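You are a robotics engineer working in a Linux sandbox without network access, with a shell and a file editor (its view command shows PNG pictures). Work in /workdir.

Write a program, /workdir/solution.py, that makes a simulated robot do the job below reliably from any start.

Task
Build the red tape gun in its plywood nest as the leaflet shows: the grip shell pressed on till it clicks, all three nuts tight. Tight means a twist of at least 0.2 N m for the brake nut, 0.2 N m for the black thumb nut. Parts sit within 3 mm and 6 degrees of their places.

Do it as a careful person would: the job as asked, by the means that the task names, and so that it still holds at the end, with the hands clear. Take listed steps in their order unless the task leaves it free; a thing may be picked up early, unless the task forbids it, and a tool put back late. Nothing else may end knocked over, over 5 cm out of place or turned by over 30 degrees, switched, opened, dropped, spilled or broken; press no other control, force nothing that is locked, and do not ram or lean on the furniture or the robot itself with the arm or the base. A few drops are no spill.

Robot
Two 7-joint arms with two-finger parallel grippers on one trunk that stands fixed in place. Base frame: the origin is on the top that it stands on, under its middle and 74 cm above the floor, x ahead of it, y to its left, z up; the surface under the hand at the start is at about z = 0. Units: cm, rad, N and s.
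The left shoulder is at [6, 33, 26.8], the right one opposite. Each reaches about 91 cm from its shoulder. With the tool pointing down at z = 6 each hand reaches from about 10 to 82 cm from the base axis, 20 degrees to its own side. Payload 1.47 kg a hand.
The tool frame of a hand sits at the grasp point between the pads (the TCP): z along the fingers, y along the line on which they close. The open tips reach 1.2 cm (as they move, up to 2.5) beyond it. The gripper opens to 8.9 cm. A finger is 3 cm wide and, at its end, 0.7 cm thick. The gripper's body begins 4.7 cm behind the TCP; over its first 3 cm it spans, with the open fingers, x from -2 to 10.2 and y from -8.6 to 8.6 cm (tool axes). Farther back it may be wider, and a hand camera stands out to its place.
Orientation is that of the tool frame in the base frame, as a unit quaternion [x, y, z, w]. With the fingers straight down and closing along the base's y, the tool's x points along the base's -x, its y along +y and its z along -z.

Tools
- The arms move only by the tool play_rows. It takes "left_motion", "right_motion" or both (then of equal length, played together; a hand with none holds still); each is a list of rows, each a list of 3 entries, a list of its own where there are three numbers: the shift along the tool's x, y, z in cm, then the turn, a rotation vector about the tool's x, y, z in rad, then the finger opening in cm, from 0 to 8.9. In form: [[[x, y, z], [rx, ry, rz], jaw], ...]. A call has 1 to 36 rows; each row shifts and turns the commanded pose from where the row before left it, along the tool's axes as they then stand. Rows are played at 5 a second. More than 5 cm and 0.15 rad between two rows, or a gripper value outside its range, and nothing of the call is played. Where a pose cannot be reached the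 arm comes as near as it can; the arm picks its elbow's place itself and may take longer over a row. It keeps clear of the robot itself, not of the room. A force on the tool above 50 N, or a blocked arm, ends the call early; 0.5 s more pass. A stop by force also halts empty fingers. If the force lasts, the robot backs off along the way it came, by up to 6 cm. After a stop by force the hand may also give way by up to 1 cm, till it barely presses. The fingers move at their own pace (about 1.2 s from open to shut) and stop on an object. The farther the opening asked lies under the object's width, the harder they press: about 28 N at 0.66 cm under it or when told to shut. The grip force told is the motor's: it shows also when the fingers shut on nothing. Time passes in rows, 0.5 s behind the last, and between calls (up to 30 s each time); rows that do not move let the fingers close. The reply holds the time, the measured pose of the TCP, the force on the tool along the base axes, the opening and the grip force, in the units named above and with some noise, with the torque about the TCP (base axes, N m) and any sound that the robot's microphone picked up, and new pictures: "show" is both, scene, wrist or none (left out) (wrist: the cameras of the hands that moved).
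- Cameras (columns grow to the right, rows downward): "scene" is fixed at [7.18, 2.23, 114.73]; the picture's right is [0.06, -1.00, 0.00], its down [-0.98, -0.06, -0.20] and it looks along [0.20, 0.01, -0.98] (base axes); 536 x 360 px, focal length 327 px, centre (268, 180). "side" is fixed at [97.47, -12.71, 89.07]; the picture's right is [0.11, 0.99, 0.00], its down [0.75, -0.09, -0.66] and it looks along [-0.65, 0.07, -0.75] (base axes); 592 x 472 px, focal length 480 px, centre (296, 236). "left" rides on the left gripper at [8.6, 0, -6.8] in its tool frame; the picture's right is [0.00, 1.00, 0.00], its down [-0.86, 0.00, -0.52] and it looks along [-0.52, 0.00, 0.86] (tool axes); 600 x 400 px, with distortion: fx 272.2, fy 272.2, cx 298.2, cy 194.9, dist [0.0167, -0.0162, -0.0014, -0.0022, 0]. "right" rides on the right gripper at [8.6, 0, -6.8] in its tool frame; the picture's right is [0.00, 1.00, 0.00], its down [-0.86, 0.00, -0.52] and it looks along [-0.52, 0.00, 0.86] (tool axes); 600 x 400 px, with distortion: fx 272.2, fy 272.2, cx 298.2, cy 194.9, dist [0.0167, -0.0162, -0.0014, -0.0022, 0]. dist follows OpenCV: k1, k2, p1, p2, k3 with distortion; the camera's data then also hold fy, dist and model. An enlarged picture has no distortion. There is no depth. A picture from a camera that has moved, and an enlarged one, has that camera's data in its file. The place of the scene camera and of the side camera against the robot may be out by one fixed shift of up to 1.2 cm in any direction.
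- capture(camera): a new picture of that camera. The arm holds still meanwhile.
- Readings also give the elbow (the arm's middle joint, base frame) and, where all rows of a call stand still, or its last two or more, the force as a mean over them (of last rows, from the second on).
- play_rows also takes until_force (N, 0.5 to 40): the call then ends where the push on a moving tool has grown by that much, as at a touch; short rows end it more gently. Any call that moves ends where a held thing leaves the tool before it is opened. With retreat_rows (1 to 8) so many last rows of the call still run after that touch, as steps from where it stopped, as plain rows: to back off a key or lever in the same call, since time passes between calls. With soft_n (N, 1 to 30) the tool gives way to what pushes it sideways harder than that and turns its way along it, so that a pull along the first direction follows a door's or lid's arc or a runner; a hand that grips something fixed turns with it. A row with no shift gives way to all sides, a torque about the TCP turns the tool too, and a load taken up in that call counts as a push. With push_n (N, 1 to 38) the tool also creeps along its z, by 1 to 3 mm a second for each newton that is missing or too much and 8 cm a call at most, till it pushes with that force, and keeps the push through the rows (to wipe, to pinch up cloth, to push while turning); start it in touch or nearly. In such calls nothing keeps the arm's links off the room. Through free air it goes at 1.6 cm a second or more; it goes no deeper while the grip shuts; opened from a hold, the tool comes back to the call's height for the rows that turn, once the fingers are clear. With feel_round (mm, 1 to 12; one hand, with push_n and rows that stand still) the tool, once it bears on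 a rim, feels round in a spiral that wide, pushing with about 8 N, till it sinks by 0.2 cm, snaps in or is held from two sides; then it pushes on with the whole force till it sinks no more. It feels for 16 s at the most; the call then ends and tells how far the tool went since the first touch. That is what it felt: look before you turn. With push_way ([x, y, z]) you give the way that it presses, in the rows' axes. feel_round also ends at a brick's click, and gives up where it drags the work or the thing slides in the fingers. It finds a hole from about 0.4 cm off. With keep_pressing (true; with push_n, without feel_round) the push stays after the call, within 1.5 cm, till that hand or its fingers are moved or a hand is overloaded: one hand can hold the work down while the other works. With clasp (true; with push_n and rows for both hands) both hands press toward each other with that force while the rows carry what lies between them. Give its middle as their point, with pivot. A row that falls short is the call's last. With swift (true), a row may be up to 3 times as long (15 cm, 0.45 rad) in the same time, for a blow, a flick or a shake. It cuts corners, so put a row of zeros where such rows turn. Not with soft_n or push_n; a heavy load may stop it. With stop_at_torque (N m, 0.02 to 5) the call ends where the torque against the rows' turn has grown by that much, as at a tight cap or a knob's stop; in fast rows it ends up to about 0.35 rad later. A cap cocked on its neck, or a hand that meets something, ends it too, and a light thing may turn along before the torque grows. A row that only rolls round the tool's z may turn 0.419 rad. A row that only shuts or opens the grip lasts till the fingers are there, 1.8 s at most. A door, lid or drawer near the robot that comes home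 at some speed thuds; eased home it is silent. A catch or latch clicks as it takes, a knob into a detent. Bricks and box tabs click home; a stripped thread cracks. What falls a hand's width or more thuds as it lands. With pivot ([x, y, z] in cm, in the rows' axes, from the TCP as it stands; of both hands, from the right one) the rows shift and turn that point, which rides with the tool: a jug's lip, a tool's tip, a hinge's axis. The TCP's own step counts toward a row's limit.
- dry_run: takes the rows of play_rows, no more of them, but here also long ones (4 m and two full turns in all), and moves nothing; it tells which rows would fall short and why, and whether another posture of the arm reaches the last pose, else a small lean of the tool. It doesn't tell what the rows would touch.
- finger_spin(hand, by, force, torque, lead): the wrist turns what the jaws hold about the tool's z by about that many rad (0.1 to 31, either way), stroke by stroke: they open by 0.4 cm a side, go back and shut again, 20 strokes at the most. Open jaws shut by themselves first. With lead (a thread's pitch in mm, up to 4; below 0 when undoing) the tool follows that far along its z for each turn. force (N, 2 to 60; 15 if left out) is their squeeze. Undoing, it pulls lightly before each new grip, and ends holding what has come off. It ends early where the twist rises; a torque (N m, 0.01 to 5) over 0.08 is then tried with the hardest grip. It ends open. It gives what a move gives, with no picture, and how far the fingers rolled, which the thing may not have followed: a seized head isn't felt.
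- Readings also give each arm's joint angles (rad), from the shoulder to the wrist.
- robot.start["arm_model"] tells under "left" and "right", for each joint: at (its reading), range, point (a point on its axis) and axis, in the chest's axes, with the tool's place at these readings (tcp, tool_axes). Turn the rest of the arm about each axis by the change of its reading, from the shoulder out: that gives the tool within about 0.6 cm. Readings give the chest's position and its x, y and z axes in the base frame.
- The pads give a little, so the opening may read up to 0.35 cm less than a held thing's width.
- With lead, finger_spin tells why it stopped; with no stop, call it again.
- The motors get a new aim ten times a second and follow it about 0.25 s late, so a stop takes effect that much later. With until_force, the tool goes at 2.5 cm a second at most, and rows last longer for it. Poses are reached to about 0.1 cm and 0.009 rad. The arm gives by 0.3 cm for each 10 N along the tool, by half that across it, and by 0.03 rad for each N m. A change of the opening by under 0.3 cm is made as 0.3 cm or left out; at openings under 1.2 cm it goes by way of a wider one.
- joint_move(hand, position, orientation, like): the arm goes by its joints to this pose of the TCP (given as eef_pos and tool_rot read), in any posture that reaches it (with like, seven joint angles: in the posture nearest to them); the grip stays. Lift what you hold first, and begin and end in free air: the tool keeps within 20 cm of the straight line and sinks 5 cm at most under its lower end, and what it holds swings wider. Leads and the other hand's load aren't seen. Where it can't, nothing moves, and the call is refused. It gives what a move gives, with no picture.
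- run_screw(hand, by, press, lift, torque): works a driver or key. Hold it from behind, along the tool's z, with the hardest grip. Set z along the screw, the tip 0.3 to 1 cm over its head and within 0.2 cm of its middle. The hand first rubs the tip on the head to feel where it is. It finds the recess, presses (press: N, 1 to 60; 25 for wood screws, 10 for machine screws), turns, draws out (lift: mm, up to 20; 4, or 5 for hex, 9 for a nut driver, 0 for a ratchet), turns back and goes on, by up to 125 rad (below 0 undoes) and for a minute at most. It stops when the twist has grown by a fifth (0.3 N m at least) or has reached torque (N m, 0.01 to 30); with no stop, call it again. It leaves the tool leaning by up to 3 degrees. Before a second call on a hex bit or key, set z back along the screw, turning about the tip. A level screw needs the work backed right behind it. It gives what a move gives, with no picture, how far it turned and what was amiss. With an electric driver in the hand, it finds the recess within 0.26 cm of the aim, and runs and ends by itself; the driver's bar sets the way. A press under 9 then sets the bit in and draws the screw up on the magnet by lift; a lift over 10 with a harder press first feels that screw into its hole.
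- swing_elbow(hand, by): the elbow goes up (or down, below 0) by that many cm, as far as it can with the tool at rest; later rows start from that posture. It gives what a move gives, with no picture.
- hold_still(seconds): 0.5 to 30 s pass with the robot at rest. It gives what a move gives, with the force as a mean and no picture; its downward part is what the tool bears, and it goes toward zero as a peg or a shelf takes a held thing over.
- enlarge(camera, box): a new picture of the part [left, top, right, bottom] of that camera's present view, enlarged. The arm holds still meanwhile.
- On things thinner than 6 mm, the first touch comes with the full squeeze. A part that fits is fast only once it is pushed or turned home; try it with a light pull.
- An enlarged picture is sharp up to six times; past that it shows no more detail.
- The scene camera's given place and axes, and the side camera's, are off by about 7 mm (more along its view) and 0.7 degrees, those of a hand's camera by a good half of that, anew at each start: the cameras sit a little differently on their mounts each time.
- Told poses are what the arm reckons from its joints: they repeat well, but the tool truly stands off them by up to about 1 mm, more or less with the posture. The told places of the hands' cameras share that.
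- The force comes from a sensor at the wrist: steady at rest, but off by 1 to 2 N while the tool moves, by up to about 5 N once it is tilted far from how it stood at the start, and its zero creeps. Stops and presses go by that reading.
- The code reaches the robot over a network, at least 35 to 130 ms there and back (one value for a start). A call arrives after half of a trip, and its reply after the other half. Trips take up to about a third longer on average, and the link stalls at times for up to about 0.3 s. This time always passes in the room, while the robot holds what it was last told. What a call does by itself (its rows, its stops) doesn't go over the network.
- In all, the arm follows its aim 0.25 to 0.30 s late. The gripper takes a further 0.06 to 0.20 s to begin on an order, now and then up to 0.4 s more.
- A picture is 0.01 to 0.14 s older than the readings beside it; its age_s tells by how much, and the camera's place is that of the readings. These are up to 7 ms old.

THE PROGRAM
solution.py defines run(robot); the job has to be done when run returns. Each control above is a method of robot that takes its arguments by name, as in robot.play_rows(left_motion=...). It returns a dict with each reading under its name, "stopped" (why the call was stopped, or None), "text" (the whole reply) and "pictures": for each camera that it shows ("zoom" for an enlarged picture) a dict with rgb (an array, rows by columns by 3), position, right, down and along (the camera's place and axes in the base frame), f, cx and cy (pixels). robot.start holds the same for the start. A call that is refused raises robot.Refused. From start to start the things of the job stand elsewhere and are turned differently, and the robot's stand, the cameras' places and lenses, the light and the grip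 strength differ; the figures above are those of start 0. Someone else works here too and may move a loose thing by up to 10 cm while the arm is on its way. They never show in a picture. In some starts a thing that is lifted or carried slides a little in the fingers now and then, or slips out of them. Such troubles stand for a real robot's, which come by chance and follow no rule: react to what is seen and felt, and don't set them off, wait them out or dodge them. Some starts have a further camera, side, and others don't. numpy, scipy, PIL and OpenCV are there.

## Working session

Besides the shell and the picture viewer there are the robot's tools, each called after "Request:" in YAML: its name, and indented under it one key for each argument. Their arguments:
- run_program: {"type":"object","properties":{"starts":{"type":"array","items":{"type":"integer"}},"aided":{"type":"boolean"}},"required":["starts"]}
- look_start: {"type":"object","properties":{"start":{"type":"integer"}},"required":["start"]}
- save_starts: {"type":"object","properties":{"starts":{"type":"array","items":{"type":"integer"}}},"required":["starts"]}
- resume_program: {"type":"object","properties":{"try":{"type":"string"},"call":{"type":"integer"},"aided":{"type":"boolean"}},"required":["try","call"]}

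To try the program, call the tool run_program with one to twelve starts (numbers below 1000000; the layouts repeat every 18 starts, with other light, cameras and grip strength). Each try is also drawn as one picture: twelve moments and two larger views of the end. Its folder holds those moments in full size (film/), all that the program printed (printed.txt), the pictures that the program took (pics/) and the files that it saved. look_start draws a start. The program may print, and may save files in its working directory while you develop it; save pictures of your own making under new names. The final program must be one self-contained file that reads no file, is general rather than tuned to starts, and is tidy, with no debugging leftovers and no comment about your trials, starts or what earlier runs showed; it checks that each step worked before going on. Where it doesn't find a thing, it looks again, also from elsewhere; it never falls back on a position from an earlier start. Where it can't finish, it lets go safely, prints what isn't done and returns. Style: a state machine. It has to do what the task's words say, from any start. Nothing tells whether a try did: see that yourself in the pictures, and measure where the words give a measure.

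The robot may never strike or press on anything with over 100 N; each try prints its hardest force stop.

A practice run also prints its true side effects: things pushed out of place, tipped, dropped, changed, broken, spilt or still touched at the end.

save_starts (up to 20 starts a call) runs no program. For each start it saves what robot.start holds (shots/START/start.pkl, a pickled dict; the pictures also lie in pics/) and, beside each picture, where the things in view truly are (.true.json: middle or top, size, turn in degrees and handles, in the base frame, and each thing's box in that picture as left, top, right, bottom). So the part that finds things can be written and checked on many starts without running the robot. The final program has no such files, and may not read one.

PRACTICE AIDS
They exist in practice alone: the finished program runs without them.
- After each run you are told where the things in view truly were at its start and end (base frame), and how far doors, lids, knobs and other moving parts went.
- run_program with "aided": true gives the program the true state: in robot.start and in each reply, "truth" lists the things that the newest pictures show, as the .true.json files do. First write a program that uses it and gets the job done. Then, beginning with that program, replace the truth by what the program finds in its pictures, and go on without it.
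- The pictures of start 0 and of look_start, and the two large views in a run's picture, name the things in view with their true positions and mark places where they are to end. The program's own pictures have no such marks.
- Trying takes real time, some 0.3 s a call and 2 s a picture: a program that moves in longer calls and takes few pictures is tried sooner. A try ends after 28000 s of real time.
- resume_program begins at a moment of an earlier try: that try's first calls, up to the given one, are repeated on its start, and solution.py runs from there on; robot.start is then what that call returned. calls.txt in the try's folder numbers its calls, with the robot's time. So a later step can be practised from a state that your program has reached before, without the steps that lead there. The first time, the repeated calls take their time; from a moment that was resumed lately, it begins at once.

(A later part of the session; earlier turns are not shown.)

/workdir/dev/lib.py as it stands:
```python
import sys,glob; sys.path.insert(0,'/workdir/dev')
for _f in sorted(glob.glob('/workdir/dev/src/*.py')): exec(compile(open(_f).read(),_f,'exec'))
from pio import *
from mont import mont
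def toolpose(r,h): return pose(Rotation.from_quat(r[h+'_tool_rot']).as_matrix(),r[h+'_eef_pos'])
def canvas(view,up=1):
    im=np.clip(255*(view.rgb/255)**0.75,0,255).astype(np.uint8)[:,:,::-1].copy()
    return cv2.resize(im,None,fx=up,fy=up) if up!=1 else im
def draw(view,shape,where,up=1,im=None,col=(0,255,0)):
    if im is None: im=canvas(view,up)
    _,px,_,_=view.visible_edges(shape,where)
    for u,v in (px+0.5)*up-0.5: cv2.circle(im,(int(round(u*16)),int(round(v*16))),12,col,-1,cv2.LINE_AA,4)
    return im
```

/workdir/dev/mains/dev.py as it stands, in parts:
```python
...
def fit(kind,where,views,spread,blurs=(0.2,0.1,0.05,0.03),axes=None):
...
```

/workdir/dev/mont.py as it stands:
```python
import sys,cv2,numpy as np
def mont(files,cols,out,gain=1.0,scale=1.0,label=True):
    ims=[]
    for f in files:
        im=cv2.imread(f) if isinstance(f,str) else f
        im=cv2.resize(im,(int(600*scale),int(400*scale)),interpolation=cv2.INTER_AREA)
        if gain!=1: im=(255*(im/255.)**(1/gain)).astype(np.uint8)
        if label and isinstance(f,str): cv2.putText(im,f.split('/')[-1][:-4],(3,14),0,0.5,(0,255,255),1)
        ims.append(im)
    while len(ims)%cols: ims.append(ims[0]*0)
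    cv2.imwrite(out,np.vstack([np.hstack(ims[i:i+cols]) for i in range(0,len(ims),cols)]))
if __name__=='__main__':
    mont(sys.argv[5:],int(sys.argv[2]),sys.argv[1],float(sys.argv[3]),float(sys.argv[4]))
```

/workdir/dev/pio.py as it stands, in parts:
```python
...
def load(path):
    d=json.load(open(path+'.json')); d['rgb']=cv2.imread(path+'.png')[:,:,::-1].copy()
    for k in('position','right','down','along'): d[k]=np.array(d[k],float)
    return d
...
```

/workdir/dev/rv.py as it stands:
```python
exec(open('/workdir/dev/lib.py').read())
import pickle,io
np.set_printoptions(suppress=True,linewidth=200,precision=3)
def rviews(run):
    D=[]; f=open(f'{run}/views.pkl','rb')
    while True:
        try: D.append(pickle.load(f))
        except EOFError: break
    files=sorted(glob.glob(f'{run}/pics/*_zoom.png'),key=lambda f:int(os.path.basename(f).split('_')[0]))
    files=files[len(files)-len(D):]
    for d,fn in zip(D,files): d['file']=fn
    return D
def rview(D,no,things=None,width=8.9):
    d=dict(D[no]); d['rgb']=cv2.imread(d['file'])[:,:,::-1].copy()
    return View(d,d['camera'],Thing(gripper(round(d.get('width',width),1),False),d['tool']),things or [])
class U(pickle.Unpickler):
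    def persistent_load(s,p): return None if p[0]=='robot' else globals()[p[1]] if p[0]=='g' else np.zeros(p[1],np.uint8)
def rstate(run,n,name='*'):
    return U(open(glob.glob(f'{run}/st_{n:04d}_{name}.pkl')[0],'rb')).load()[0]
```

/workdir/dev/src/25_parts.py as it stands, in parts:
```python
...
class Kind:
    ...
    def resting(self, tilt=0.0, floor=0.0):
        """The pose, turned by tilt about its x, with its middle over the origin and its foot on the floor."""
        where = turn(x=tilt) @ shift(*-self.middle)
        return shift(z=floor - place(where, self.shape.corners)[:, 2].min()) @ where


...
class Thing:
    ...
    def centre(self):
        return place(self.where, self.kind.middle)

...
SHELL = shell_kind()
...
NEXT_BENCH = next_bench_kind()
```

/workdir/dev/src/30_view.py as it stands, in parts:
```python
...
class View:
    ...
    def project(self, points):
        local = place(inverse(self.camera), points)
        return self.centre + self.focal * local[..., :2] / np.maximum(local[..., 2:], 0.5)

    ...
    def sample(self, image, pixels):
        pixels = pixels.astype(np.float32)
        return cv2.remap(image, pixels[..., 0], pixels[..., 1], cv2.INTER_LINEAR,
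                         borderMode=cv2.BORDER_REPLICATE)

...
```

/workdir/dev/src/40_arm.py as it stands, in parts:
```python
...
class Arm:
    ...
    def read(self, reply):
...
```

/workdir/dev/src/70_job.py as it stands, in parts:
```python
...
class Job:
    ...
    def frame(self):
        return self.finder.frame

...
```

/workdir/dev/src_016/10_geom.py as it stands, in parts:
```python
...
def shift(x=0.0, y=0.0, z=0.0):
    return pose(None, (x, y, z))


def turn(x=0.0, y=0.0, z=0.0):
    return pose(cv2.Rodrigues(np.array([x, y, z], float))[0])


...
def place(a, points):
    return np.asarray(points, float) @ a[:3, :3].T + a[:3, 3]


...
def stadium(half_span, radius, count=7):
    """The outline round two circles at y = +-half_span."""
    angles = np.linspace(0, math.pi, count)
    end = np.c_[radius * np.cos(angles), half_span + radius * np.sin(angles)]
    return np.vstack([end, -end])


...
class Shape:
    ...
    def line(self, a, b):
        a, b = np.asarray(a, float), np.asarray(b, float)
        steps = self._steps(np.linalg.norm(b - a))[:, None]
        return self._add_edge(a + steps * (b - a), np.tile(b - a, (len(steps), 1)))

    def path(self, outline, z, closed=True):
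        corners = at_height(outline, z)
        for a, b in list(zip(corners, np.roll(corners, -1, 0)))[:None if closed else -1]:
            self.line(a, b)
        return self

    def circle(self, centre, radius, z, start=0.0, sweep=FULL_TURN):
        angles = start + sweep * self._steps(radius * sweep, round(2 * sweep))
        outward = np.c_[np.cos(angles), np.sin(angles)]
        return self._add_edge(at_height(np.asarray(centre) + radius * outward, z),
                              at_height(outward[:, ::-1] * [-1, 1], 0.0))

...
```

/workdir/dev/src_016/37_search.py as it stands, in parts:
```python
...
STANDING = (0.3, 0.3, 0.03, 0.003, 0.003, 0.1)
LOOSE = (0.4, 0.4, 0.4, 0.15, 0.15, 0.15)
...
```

```bash
cd /workdir && cat > /tmp/a.py <<'E'
import pickle,sys,numpy as np
def log(run):
    f=open(f'runs/{run}/log.pkl','rb'); L=[]
    while True:
        try: L.append(pickle.load(f))
        except EOFError: return L
L=log('019_start8')
for name,k,q in L:
    n=q.get('n')
    if n in (262,263,264,265,266,267,772,773,774,823,824,825,826,827,828,829,867,868,869,870,871,882,883,884):
        print(n,name,q.get('t'),q.get('left_eef_pos'),q.get('left_joint angles'),q.get('left_elbow'),(q.get('stopped') or '')[:80], q['text'][:400] if name=='dry_run' else '')
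L=log('019_start6')
for name,k,q in L:
    n=q.get('n')
    if n and n>1084:
        print(n,name,q.get('t'),q.get('right_eef_pos'),q.get('right_joint angles'),q.get('right_elbow'),(q.get('stopped') or '')[:80], q['text'][:500] if name=='dry_run' else '')
print(L[0][2]['arm_model']['left'])
E
python /tmp/a.py
```

```text
262 enlarge None None None None  
263 dry_run None None None None  every row is in reach
264 play_rows 420.4 [51.57, 19.22, 6.14] [-0.447, 1.143, 1.176, 1.456, -0.801, 1.791, 0.422] [32.92, 40.51, 37.1] stopped in row 28 (left hand): the arm was blocked; the commanded pose is now th 
265 play_rows 421.9 [51.51, 19.23, 9.25] [-0.45, 1.093, 1.197, 1.442, -0.759, 1.834, 0.415] [32.3, 40.3, 38.6]  
266 enlarge None None None None  
267 dry_run None None None None  every row is in reach
772 dry_run None None None None  left hand would fall short: row 7 (row 7: the arm would meet the robot's body; short by 3.0 cm and 0.0 rad; another posture of the arm reaches the last pose)
773 dry_run None None None None  left hand would fall short: row 8 (row 8: the arm would meet the robot's body; short by 3.0 cm and 0.0 rad; another posture of the arm reaches the last pose)
774 dry_run None None None None  left hand would fall short: row 8 (row 8: the arm would meet the robot's body; short by 3.0 cm and 0.0 rad; another posture of the arm reaches the last pose)
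823 play_rows 1395.8 [26.48, 32.44, 10.5] [-1.841, 2.049, 1.993, 2.941, -1.257, 2.126, 0.824] [3.41, 60.3, 15.19]  
824 play_rows 1397.0 [26.48, 32.43, 10.72] [-1.866, 1.988, 2.004, 2.943, -1.23, 2.068, 0.808] [2.5, 60.9, 16.92]  
825 play_rows 1398.9 [26.48, 32.43, 10.72] [-1.864, 1.99, 2.004, 2.943, -1.23, 2.068, 0.81] [2.5, 60.9, 16.92]  
826 play_rows 1400.1 [26.47, 32.41, 10.97] [-1.894, 1.92, 2.016, 2.943, -1.203, 2.002, 0.791] [1.49, 61.3, 18.89]  
827 play_rows 1402.4 [26.48, 32.48, 10.5] [-1.84, 2.054, 1.993, 2.941, -1.258, 2.131, 0.826] [3.49, 60.21, 15.1]  
828 play_rows 1404.2 [26.69, 32.5, 10.66] [-2.128, 1.503, 2.061, 2.974, -1.068, 1.581, 0.616] [-5.4, 60.1, 31.18] stopped in row 2 (left hand): the arm was blocked (arm near the robot's body); t 
829 play_rows 1406.6 [26.67, 32.54, 9.44] [-1.95, 1.932, 1.927, 2.957, -1.272, 1.986, 0.761] [0.18, 60.91, 18.19]  
867 dry_run None None None None  every row is in reach
868 play_rows 1454.4 [26.45, 32.46, 13.37] [-1.915, 1.777, 2.133, 2.908, -1.063, 1.894, 0.501] [0.31, 62.0, 23.6]  
869 play_rows 1457.5 [26.46, 32.51, 10.83] [-2.569, 1.037, 2.459, 3.047, -0.649, 1.11, -0.016] [-11.71, 48.31, 45.18]  
870 finger_spin 1519.6 [26.61, 32.44, 11.11] [-2.299, 1.25, 2.217, 3.002, -0.892, 1.34, 0.557] [-8.69, 55.79, 39.0]  
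871 play_rows 1520.8 [26.61, 32.44, 11.11] [-2.299, 1.25, 2.217, 3.002, -0.892, 1.34, 0.557] [-8.69, 55.79, 39.0] stopped in row 1 (left hand): the arm was blocked (arm near the robot's body); t 
882 play_rows 1537.0 [26.51, 32.33, 10.71] [-2.574, 1.023, 2.47, 3.053, -0.641, 1.093, -0.021] [-11.61, 47.99, 45.6]  
883 finger_spin 1570.3 [26.76, 32.42, 11.16] [-2.292, 1.285, 2.194, 3.0, -0.913, 1.358, 0.552] [-8.8, 56.3, 38.0] the arm was blocked (hand on something outside); the commanded pose is now the m 
884 play_rows 1572.1 [26.58, 32.42, 11.23] [-2.313, 1.26, 2.225, 3.007, -0.888, 1.339, 0.539] [-9.11, 55.6, 38.79] stopped in row 2 (left hand): the arm was blocked (arm near the robot's body); t 
1085 enlarge None None None None  
1086 dry_run None None None None  every row is in reach
1087 play_rows 1895.3 [-6.3, 24.4, 15.76] [1.257, 0.545, 0.653, 1.627, -0.36, 1.096, 0.579] [8.8, -14.2, 49.7]  
1088 enlarge None None None None  
1089 play_rows 1896.8 [-6.3, 24.4, 15.78] [1.257, 0.545, 0.654, 1.627, -0.36, 1.096, 0.579] [8.8, -14.2, 49.7]  
1090 play_rows 1898.0 [-6.29, 24.44, 17.94] [1.255, 0.524, 0.663, 1.593, -0.342, 1.147, 0.567] [8.59, -14.73, 50.12]  
1091 dry_run None None None None  right hand would fall short: row 1, 2, 3, 4, 5, 6, 7, 8 (row 1: the arm would meet the other arm; short by 10.8 cm and 0.0 rad; another posture of the arm reaches the last pose)
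1092 dry_run None None None None  right hand would fall short: row 1, 2, 3, 4, 5, 6, 7 (row 1: the arm would meet the other arm; short by 10.8 cm and 0.0 rad; another posture of the arm reaches the last pose)
1093 dry_run None None None None  right hand would fall short: row 1, 2, 3, 4, 5, 6, 7 (row 1: the arm would meet the other arm; short by 10.8 cm and 0.0 rad; another posture of the arm reaches the last pose)
1094 dry_run None None None None  right hand would fall short: row 1, 2, 3, 4, 5, 6, 7 (row 1: the arm would meet the other arm; short by 10.8 cm and 0.0 rad; another posture of the arm reaches the last pose)
1095 dry_run None None None None  right hand would fall short: row 1, 2, 3, 4, 5, 6, 7 (row 1: the arm would meet the other arm; short by 10.8 cm and 0.0 rad; another posture of the arm reaches the last pose)
1096 dry_run None None None None  right hand would fall short: row 1, 2, 3, 4, 5, 6, 7, 8, 9, 10, 11, 12 (row 1: the arm would meet the other arm; short by 10.8 cm and 0.0 rad; another posture of the arm reaches the last pose)
1097 dry_run None None None None  right hand would fall short: row 1, 2, 3, 4, 5, 6, 7, 8, 9, 10, 11 (row 1: the arm would meet the other arm; short by 10.8 cm and 0.0 rad; another posture of the arm reaches the last pose)
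1098 dry_run None None None None  right hand would fall short: row 1, 2, 3, 4, 5, 6, 7, 8, 9, 10 (row 1: the arm would meet the other arm; short by 10.8 cm and 0.0 rad; another posture of the arm reaches the last pose)
1099 dry_run None None None None  every row is in reach
1100 play_rows 1900.3 [-6.29, 24.44, 17.93] [1.255, 0.524, 0.663, 1.593, -0.342, 1.147, 0.567] [8.59, -14.73, 50.12]  
1101 swing_elbow 1901.3 [-6.3, 24.45, 17.93] [1.255, 0.524, 0.663, 1.592, -0.342, 1.147, 0.567] [8.59, -14.73, 50.12]  
1102 dry_run None None None None  right hand would fall short: row 1, 2, 3, 4, 5, 6, 7, 8, 9, 10, 11, 12 (row 1: the arm would meet the other arm; short by 9.6 cm and 0.0 rad; another posture of the arm reaches the last pose)
1103 dry_run None None None None  right hand would fall short: row 1, 2, 3, 4, 5, 6, 7, 8, 9, 10, 11 (row 1: the arm would meet the other arm; short by 9.6 cm and 0.0 rad; another posture of the arm reaches the last pose)
1104 dry_run None None None None  right hand would fall short: row 1, 2, 3, 4, 5, 6, 7, 8, 9, 10 (row 1: the arm would meet the other arm; short by 9.6 cm and 0.0 rad; another posture of the arm reaches the last pose)
{'at': [0.88314, -0.27384, -0.42254, 2.14745, -0.11729, 1.24704, -2.63039], 'range': [[-3.05433, 3.05433], [-2.02458, 2.05949], [-3.05433, 3.05433], [-0.05236, 3.15905], [-3.05433, 3.05433], [-1.65806, 3.10669], [-3.05433, 3.05433]], 'point': [[6.0, 33.0, 0.0], [6.0, 33.0, 0.0], [0.97, 39.12, 28.21], [5.56, 36.93, 29.51], [36.44, 20.6, 25.9], [36.44, 20.6, 25.9], [43.07, 16.88, 16.2]], 'axis': [[0.0, 0.0, -1.0], [0.7727, 0.6347, 0.0], [0.1716, -0.2089, -0.9628], [0.4542, 0.884, -0.1109], [-0.8264, 0.4645, 0.3183], [0.4901, 0.8717, 0.0002], [0.0001, -0.0002, 1.0]], 'slides': [False, False, False, False, False, False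, False], 'tcp': [43.07, 16.88, 1.22], 'tool_axes': [[-1.0, 0.001, 0.0001], [0.001, 1.0, 0.0002], [-0.0001, 0.0002, -1.0]]}
```

```bash
cd /workdir && cat > /tmp/a.py <<'E'
exec(open('/workdir/dev/rv.py').read())
D=rviews('runs/019_start6'); a=[d['file'] for d in D if d['state']==343][:6]
D=rviews('runs/019_start3'); b=[d['file'] for d in D if d['state']==254][:6]
print(a,b)
mont([a[0],a[3],a[4],b[0],b[3],b[4]],3,'/tmp/m.png',1.4,0.9)
E
python /tmp/a.py
```

```text
['runs/019_start6/pics/389_zoom.png', 'runs/019_start6/pics/392_zoom.png', 'runs/019_start6/pics/395_zoom.png', 'runs/019_start6/pics/399_zoom.png', 'runs/019_start6/pics/402_zoom.png', 'runs/019_start6/pics/405_zoom.png'] ['runs/019_start3/pics/295_zoom.png', 'runs/019_start3/pics/298_zoom.png', 'runs/019_start3/pics/301_zoom.png', 'runs/019_start3/pics/305_zoom.png', 'runs/019_start3/pics/308_zoom.png']
```

View /tmp/m.png

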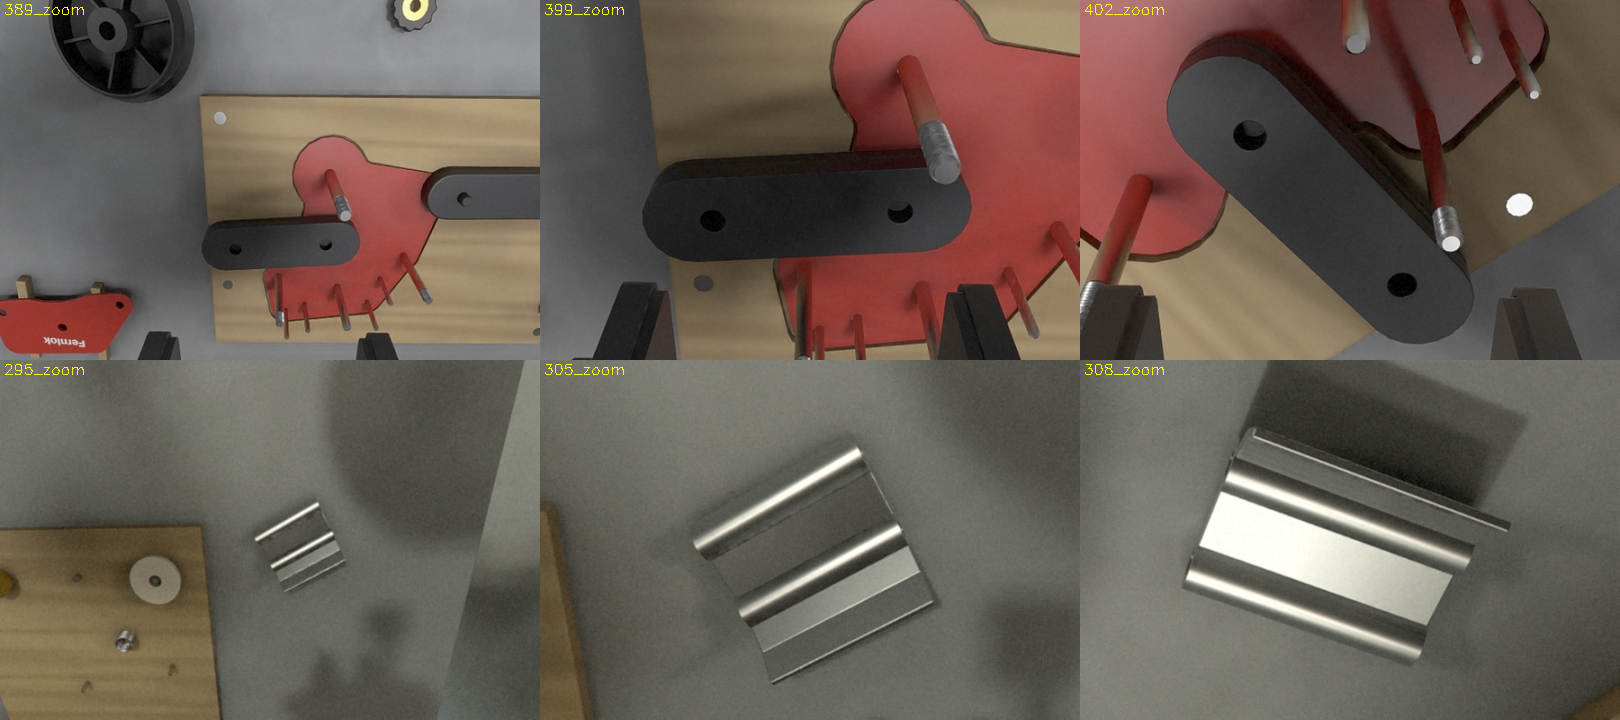

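```bash
cd /workdir && grep -n "leaflet" all_truth.txt | head -30; head -30 all_truth.txt; grep -h "calib " runs/01[2-9]*/out.txt runs/01[2-6]*/printed.txt 2>/dev/null | head -40
```

```text
32:   tape gun leaflet [62.3, -11.8, 13.3] [42.0, 19.3, 26.5] -90.0 0 {}
49:   tape gun leaflet [60.2, 11.6, 13.3] [42.0, 19.3, 26.5] -90.0 0 {}
83:   tape gun leaflet [62.0, 3.4, 13.3] [42.0, 19.3, 26.5] -90.0 0 {}
117:   tape gun leaflet [60.1, -12.8, 13.3] [42.0, 19.3, 26.5] -90.0 0 {}
168:   tape gun leaflet [55.0, -0.5, 13.3] [42.0, 19.3, 26.5] -92.0 0 {}
185:   tape gun leaflet [58.9, 0.0, 13.3] [42.0, 19.3, 26.5] -90.0 0 {}
270:   tape gun leaflet [59.8, -10.4, 13.3] [42.0, 19.3, 26.5] -88.0 0 {}
287:   tape gun leaflet [56.4, 8.0, 13.3] [42.0, 19.3, 26.5] -90.0 0 {}
== start 0 [37.61, 10.93, 30.31] [40.96, -21.55, 30.67] [0.0, 0.01, 26.8] ['scene', 'right', 'left', 'side']
   black thumb nut [15.7, -45.7, 0.8] [2.6, 2.6, 1.5] -65.0 0 {}
   black thumb nut [37.2, -55.4, 0.8] [2.6, 2.6, 1.5] -158.0 0 {}
   blue tape roll [25.2, -52.4, 2.4] [9.3, 9.3, 4.8] -86.0 0 {}
   brake nut [51.0, -50.6, 0.8] [2.6, 2.6, 1.5] -79.0 0 {}
   brake pad [27.5, 23.0, 2.0] [3.6, 3.6, 0.4] -90.0 0 {}
   brake spring [12.7, -10.4, 0.6] [1.4, 1.4, 1.2] 148.0 0 {}
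   brass washer [27.5, 11.2, 2.0] [2.2, 2.2, 0.4] -90.0 0 {}
   grip shell [27.6, -35.7, 0.9] [11.6, 3.4, 1.8] -155.0 0 {}
   peg board [35.8, 17.0, 1.2] [19.0, 23.5, 2.4] -90.0 0 {}
   rubber roller [47.8, -19.3, 2.5] [2.8, 2.8, 5.0] -171.0 0 {}
   side plate [42.0, -35.4, 1.4] [12.0, 7.2, 0.3] -105.0 0 {}
   spacer sleeve [22.2, -1.5, 2.6] [1.3, 1.3, 5.2] -153.0 0 {}
   spacer sleeve [39.5, 29.0, 2.6] [1.3, 1.3, 5.2] 145.0 0 {}
   tape guide [22.2, -7.6, 2.5] [3.6, 3.7, 5.0] 26.0 0 {}
   tape hub [18.5, -22.3, 2.0] [8.6, 8.6, 4.0] 118.0 0 {}
   tape wiper [63.6, 25.7, 2.5] [6.4, 2.8, 5.0] 176.0 0 {}
== start 1 [35.88, 15.71, 32.24] [43.49, -15.74, 26.26] [-0.0, 0.0, 26.81] ['scene', 'right', 'left', 'side']
   black thumb nut [21.9, -34.6, 0.8] [2.6, 2.6, 1.5] -35.0 0 {}
   black thumb nut [47.8, -21.5, 0.8] [2.6, 2.6, 1.5] -60.0 0 {}
   blue tape roll [11.6, -50.3, 2.4] [9.3, 9.3, 4.8] -98.0 0 {}
   brake nut [22.9, -26.6, 0.8] [2.6, 2.6, 1.5] -147.0 0 {}
   brake pad [16.6, 18.2, 2.0] [3.6, 3.6, 0.4] -91.0 0 {}
   brake spring [43.3, 1.4, 0.6] [1.4, 1.4, 1.2] -105.0 0 {}
   brass washer [16.4, 6.4, 2.0] [2.2, 2.2, 0.4] -91.0 0 {}
   grip shell [33.1, -58.0, 0.9] [11.6, 3.4, 1.8] -81.0 0 {}
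   rubber roller [24.8, 2.8, 3.5] [2.8, 2.8, 5.0] -81.0 0 {}
   side plate [44.2, -43.8, 1.4] [12.0, 7.2, 0.3] -96.0 0 {}
   spacer sleeve [39.9, 24.6, 2.6] [1.3, 1.3, 5.2] 43.0 0 {}
   spacer sleeve [41.9, 19.3, 2.6] [1.3, 1.3, 5.2] 94.0 0 {}
   calib 5 [-0.13  0.07 -0.23] [ 0.003  0.001 -0.005] [ 31.4  -22.71  -0.  ] -0.0004 0.56
   calib 5 [-0.02 -0.07  0.46] [-0.003 -0.007  0.003] [ 31.5  -22.68   0.  ] 0.0002 0.57
   calib 5 [-0.31 -0.36  0.43] [ 0.001 -0.001  0.002] [31.49 -2.69  0.01] -0.0027 0.63
   calib 5 [-0.3   0.32 -0.57] [ 0.001 -0.001 -0.006] [31.49 -2.73  0.  ] 0.0004 0.6
   calib 5 [-0.12 -0.42  0.04] [-0.     0.004 -0.003] [ 31.49 -22.72   0.  ] 0.0025 0.55
   calib 5 [ 0.23 -0.53 -0.54] [0.001 0.004 0.001] [ 31.61 -22.72   0.  ] 0.0012 0.67
   calib 5 [ 0.02  0.09 -0.18] [ 0.001 -0.003 -0.001] [31.49 -2.7  -0.01] -0.0006 0.7
   calib 5 [-0.06  0.05 -0.27] [0.004 0.001 0.002] [31.47 -2.71  0.  ] -0.0007 0.64
   calib 5 [0.39 0.03 0.73] [-0.004 -0.005 -0.006] [ 31.49 -22.74   0.  ] 0.002 0.67
   calib 5 [0.21 0.09 1.23] [0.008 0.006 0.002] [ 31.51 -22.7    0.  ] -0.0021 0.64
   calib 5 [-0.32  0.14 -0.03] [ 0.003  0.003 -0.007] [26.49 32.25 -0.  ] 0.0045 0.65
   calib 5 [-0.19 -0.12  0.25] [0.003 0.004 0.014] [26.51 32.34  0.  ] -0.0026 0.59
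   calib 5 [-0.17  0.04 -0.22] [ 0.001  0.002 -0.003] [ 31.36 -22.72   0.  ] -0.0026 0.54
   calib 5 [ 0.01 -0.07  0.44] [-0.003 -0.008  0.008] [ 31.47 -22.66   0.  ] -0.0053 0.53
   calib 5 [-0.13 -0.45  0.07] [-0.002  0.004 -0.002] [ 31.49 -22.7    0.  ] 0.002 0.56
   calib 5 [ 0.28 -0.48 -0.57] [0.003 0.002 0.   ] [ 31.57 -22.71  -0.  ] 0.0003 0.69
   calib 5 [-0.01  0.5  -0.04] [ 0.003  0.003 -0.008] [ 31.53 -22.71  -0.01] 0.0029 0.66
   calib 5 [-0.29  0.27 -0.44] [-0.01   0.005 -0.001] [ 31.47 -22.69  -0.  ] 0.001 0.63
   calib 5 [-0.38  0.12 -0.02] [0.002 0.005 0.001] [26.45 32.3   0.  ] -0.0013 0.65
   calib 5 [-0.17 -0.09  0.23] [0.005 0.004 0.012] [26.47 32.3   0.  ] -0.0012 0.59
   calib 5 [-0.16  0.3   0.36] [ 0.002 -0.009  0.006] [ 31.5  -17.69  -0.01] -0.0025 0.68
   calib 5 [-0.    0.17 -0.04] [ 0.002 -0.003 -0.001] [ 31.5  -17.71   0.01] 0.0024 0.64
```

```bash
cd /workdir && awk '/== start/{printf "\n%s %s:", $2,$3} /side plate/{printf " plate %s %s", $3,$4} /brake pad/{printf " pad %s %s", $3,$4} /brass washer/{printf " washer %s %s", $3,$4}' all_truth.txt; echo; python - <<'E'
import pickle,glob,cv2,numpy as np,sys
sys.path.insert(0,'dev')
from mont import mont
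fs=[glob.glob(f'shots/{i}/pics/*scene*.png')[0] for i in range(18)]
ims=[]
for i,f in enumerate(fs):
    im=cv2.imread(f); cv2.putText(im,str(i),(5,30),0,1,(0,255,255),2); ims.append(im)
mont(ims,5,'/tmp/m.png',1.3,0.6)
E
```

```text
start 0: pad [27.5, 23.0, washer [27.5, 11.2, plate [42.0, -35.4,
start 1: pad [16.6, 18.2, washer [16.4, 6.4, plate [44.2, -43.8,
start 2: pad [28.7, 36.9, washer [28.4, 25.1, plate [40.6, -22.9,
start 3: pad [28.2, 15.8, washer [28.5, 4.0, plate [44.7, -40.9,
start 4: pad [27.5, 38.0, washer [27.5, 26.2, plate [43.9, -24.5,
start 5: pad [29.7, 17.8, washer [29.9, 6.0, plate [45.7, -40.5,
start 6: pad [28.4, 18.0, washer [27.0, 6.2, plate [44.4, -44.5,
start 7: pad [20.1, 46.5, washer [19.7, 34.7, plate [44.8, -9.3,
start 8: pad [22.0, 73.3, washer [21.7, 61.5, plate [29.6, 12.5,
start 9: pad [22.5, 28.0, washer [22.5, 16.2, plate [38.8, -34.8,
start 10: pad [27.5, 28.0, washer [27.5, 16.2, plate [48.6, -31.1,
start 11: pad [28.7, 35.6, washer [28.7, 23.8, plate [39.9, -23.1,
start 12: pad [27.5, 43.0, washer [27.5, 31.2, plate [45.9, -17.8,
start 13: pad [26.7, 27.1, washer [27.0, 15.3, plate [46.3, -30.7,
start 14: pad [27.5, 58.0, washer [27.5, 46.2, plate [42.1, -0.2,
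start 15: pad [27.5, 15.4, washer [26.8, 3.6, plate [46.4, -44.5,
start 16: pad [23.6, 39.6, washer [23.0, 27.8, plate [33.9, -24.4,
start 17: pad [27.5, 38.0, washer [27.5, 26.2, plate [48.5, -22.9,
```

View /tmp/m.png

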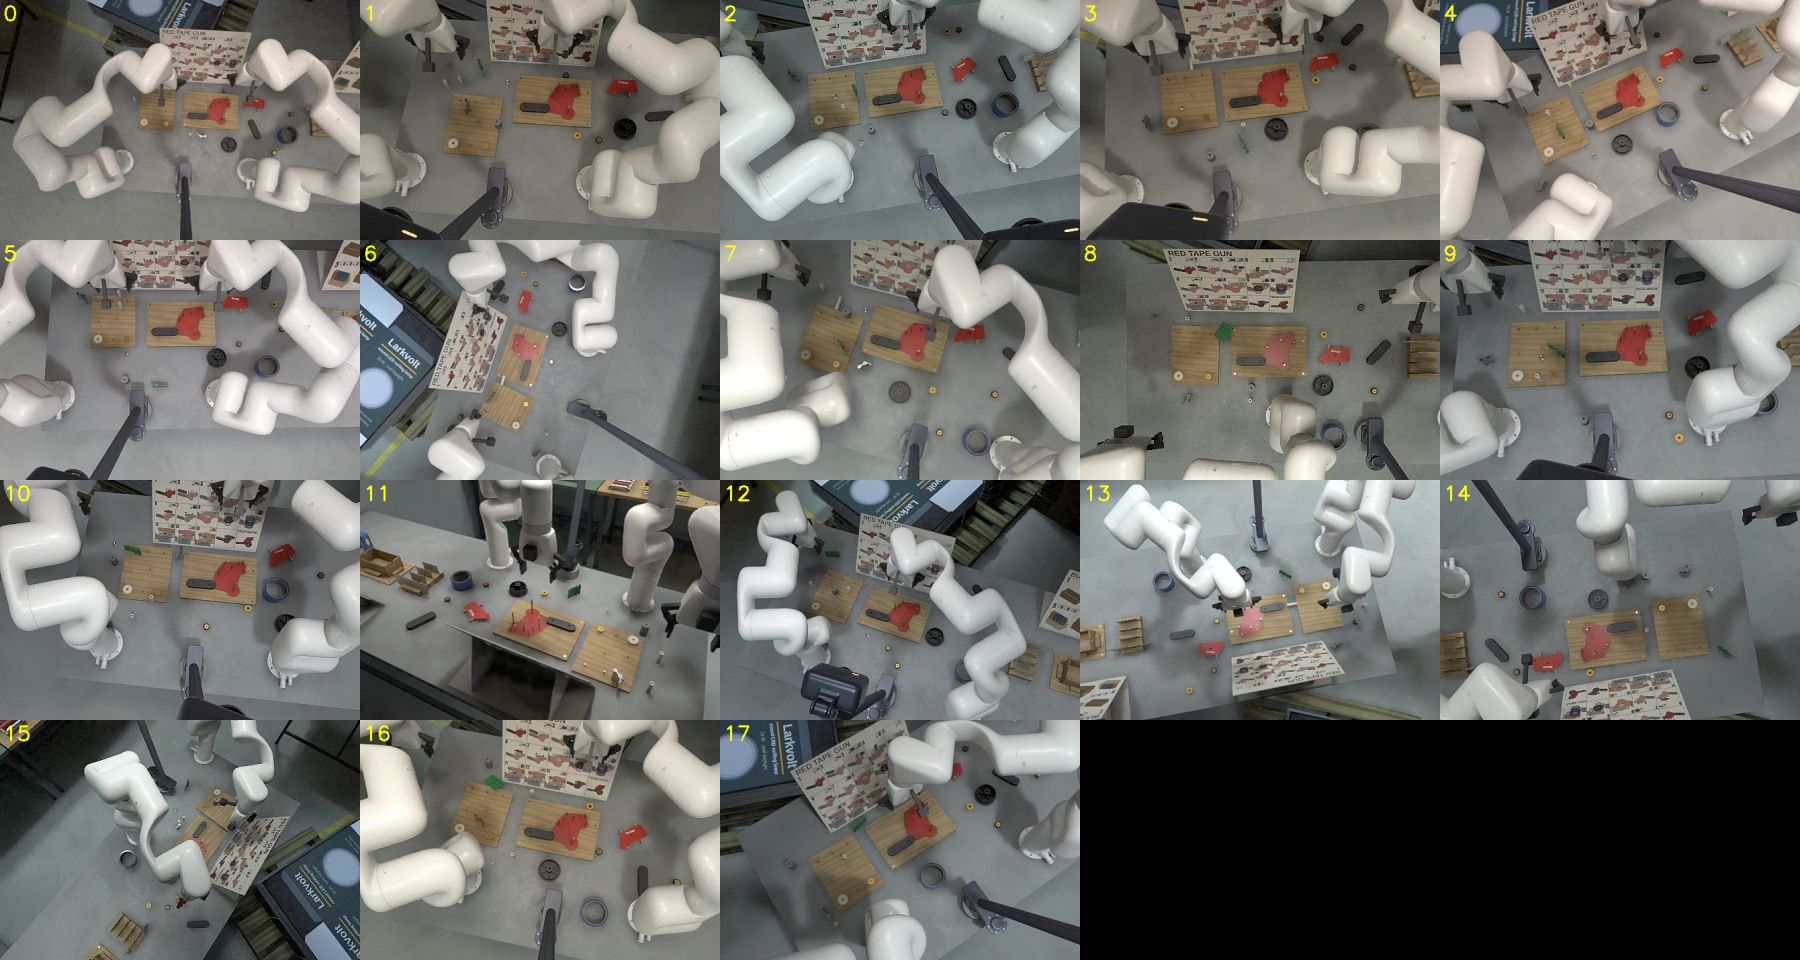

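```bash
cd /workdir && cp -r dev/src dev/src_019 && cat > /tmp/a.py <<'E'
exec(open('/workdir/dev/rv.py').read())
run='runs/019_start6'
D=rviews(run); j=rstate(run,343,'seek'); th=[t for t in j.bench.things if t.kind not in (SHELL,NEXT_BENCH)]
nos=[d['no'] for d in D if d['state']==343][3:5]
V=[rview(D,n,th) for n in nos]
w=shift(36.3,-26.2,0)@turn(z=math.radians(3))@SHELL.resting(math.pi,1.4)
w,s=fit(SHELL,w,V,LOOSE,(0.4,0.2,0.1,0.05)); print(s,w.round(3))
ims=[]
for v in V:
    # rectify to underside plane
    xs,ys=np.meshgrid(np.arange(-6.5,6.5,0.01),np.arange(-2.5,2.5,0.01))
    P=place(w,np.stack([ys,xs,0*xs],-1)); im=v.sample(v.rgb,v.project(P)); im=np.clip(255*(im/255)**0.55,0,255).astype(np.uint8)[:,:,::-1].copy()
    for c in (-3.3,3.3): cv2.circle(im,(int((c+6.5)*100),250),37,(0,255,0),1)
    cv2.polylines(im,[((stadium(4.1,1.7,13)[:,::-1]+(6.5,2.5))*100).astype(np.int32)],True,(0,255,0),1)
    ims.append(im)
run='runs/019_start1'
D=rviews(run); j=rstate(run,321,'seek'); print(j.frame.centre, j.part.centre)
nos=[d['no'] for d in D if d['state']==321]
v=rview(D,nos[3],[]); w=j.part.where
w,s=fit(SHELL,w,[rview(D,n,[]) for n in nos[3:5]],STANDING); print(s)
P=place(w,np.stack([ys,xs,0*xs+1.75],-1)); im=v.sample(v.rgb,v.project(P)); ims.append(np.clip(255*(im/255)**0.55,0,255).astype(np.uint8)[:,:,::-1].copy())
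cv2.imwrite('/tmp/m.png',cv2.resize(np.vstack(ims),None,fx=.6,fy=.6))
out=[]
for n in nos[:3]:
    v=rview(D,n,[]); im=canvas(v)
    for dy in (-49,-50,-52,-54):
        for z in (0,):
            p=v.project(np.array([[x,j.frame.centre[1]+dy,z] for x in (j.frame.centre[0]-14,j.frame.centre[0]+6)])).astype(int); cv2.line(im,tuple(p[0]),tuple(p[1]),(0,255,0),1); cv2.putText(im,str(dy),tuple(p[0]),0,.35,(0,255,255),1)
    out.append(im)
mont(out,3,'/tmp/m2.png',1,0.9)
E
python /tmp/a.py
```

```text
0.7729235451698573 [[  0.998   0.064   0.009  36.361]
 [  0.064  -0.998   0.002 -26.161]
 [  0.009  -0.002  -1.      3.248]
 [  0.      0.      0.      1.   ]]
[ 37.801 -16.181   4.95 ] [ 35.375 -63.505   0.919]
0.5225775507887993
```

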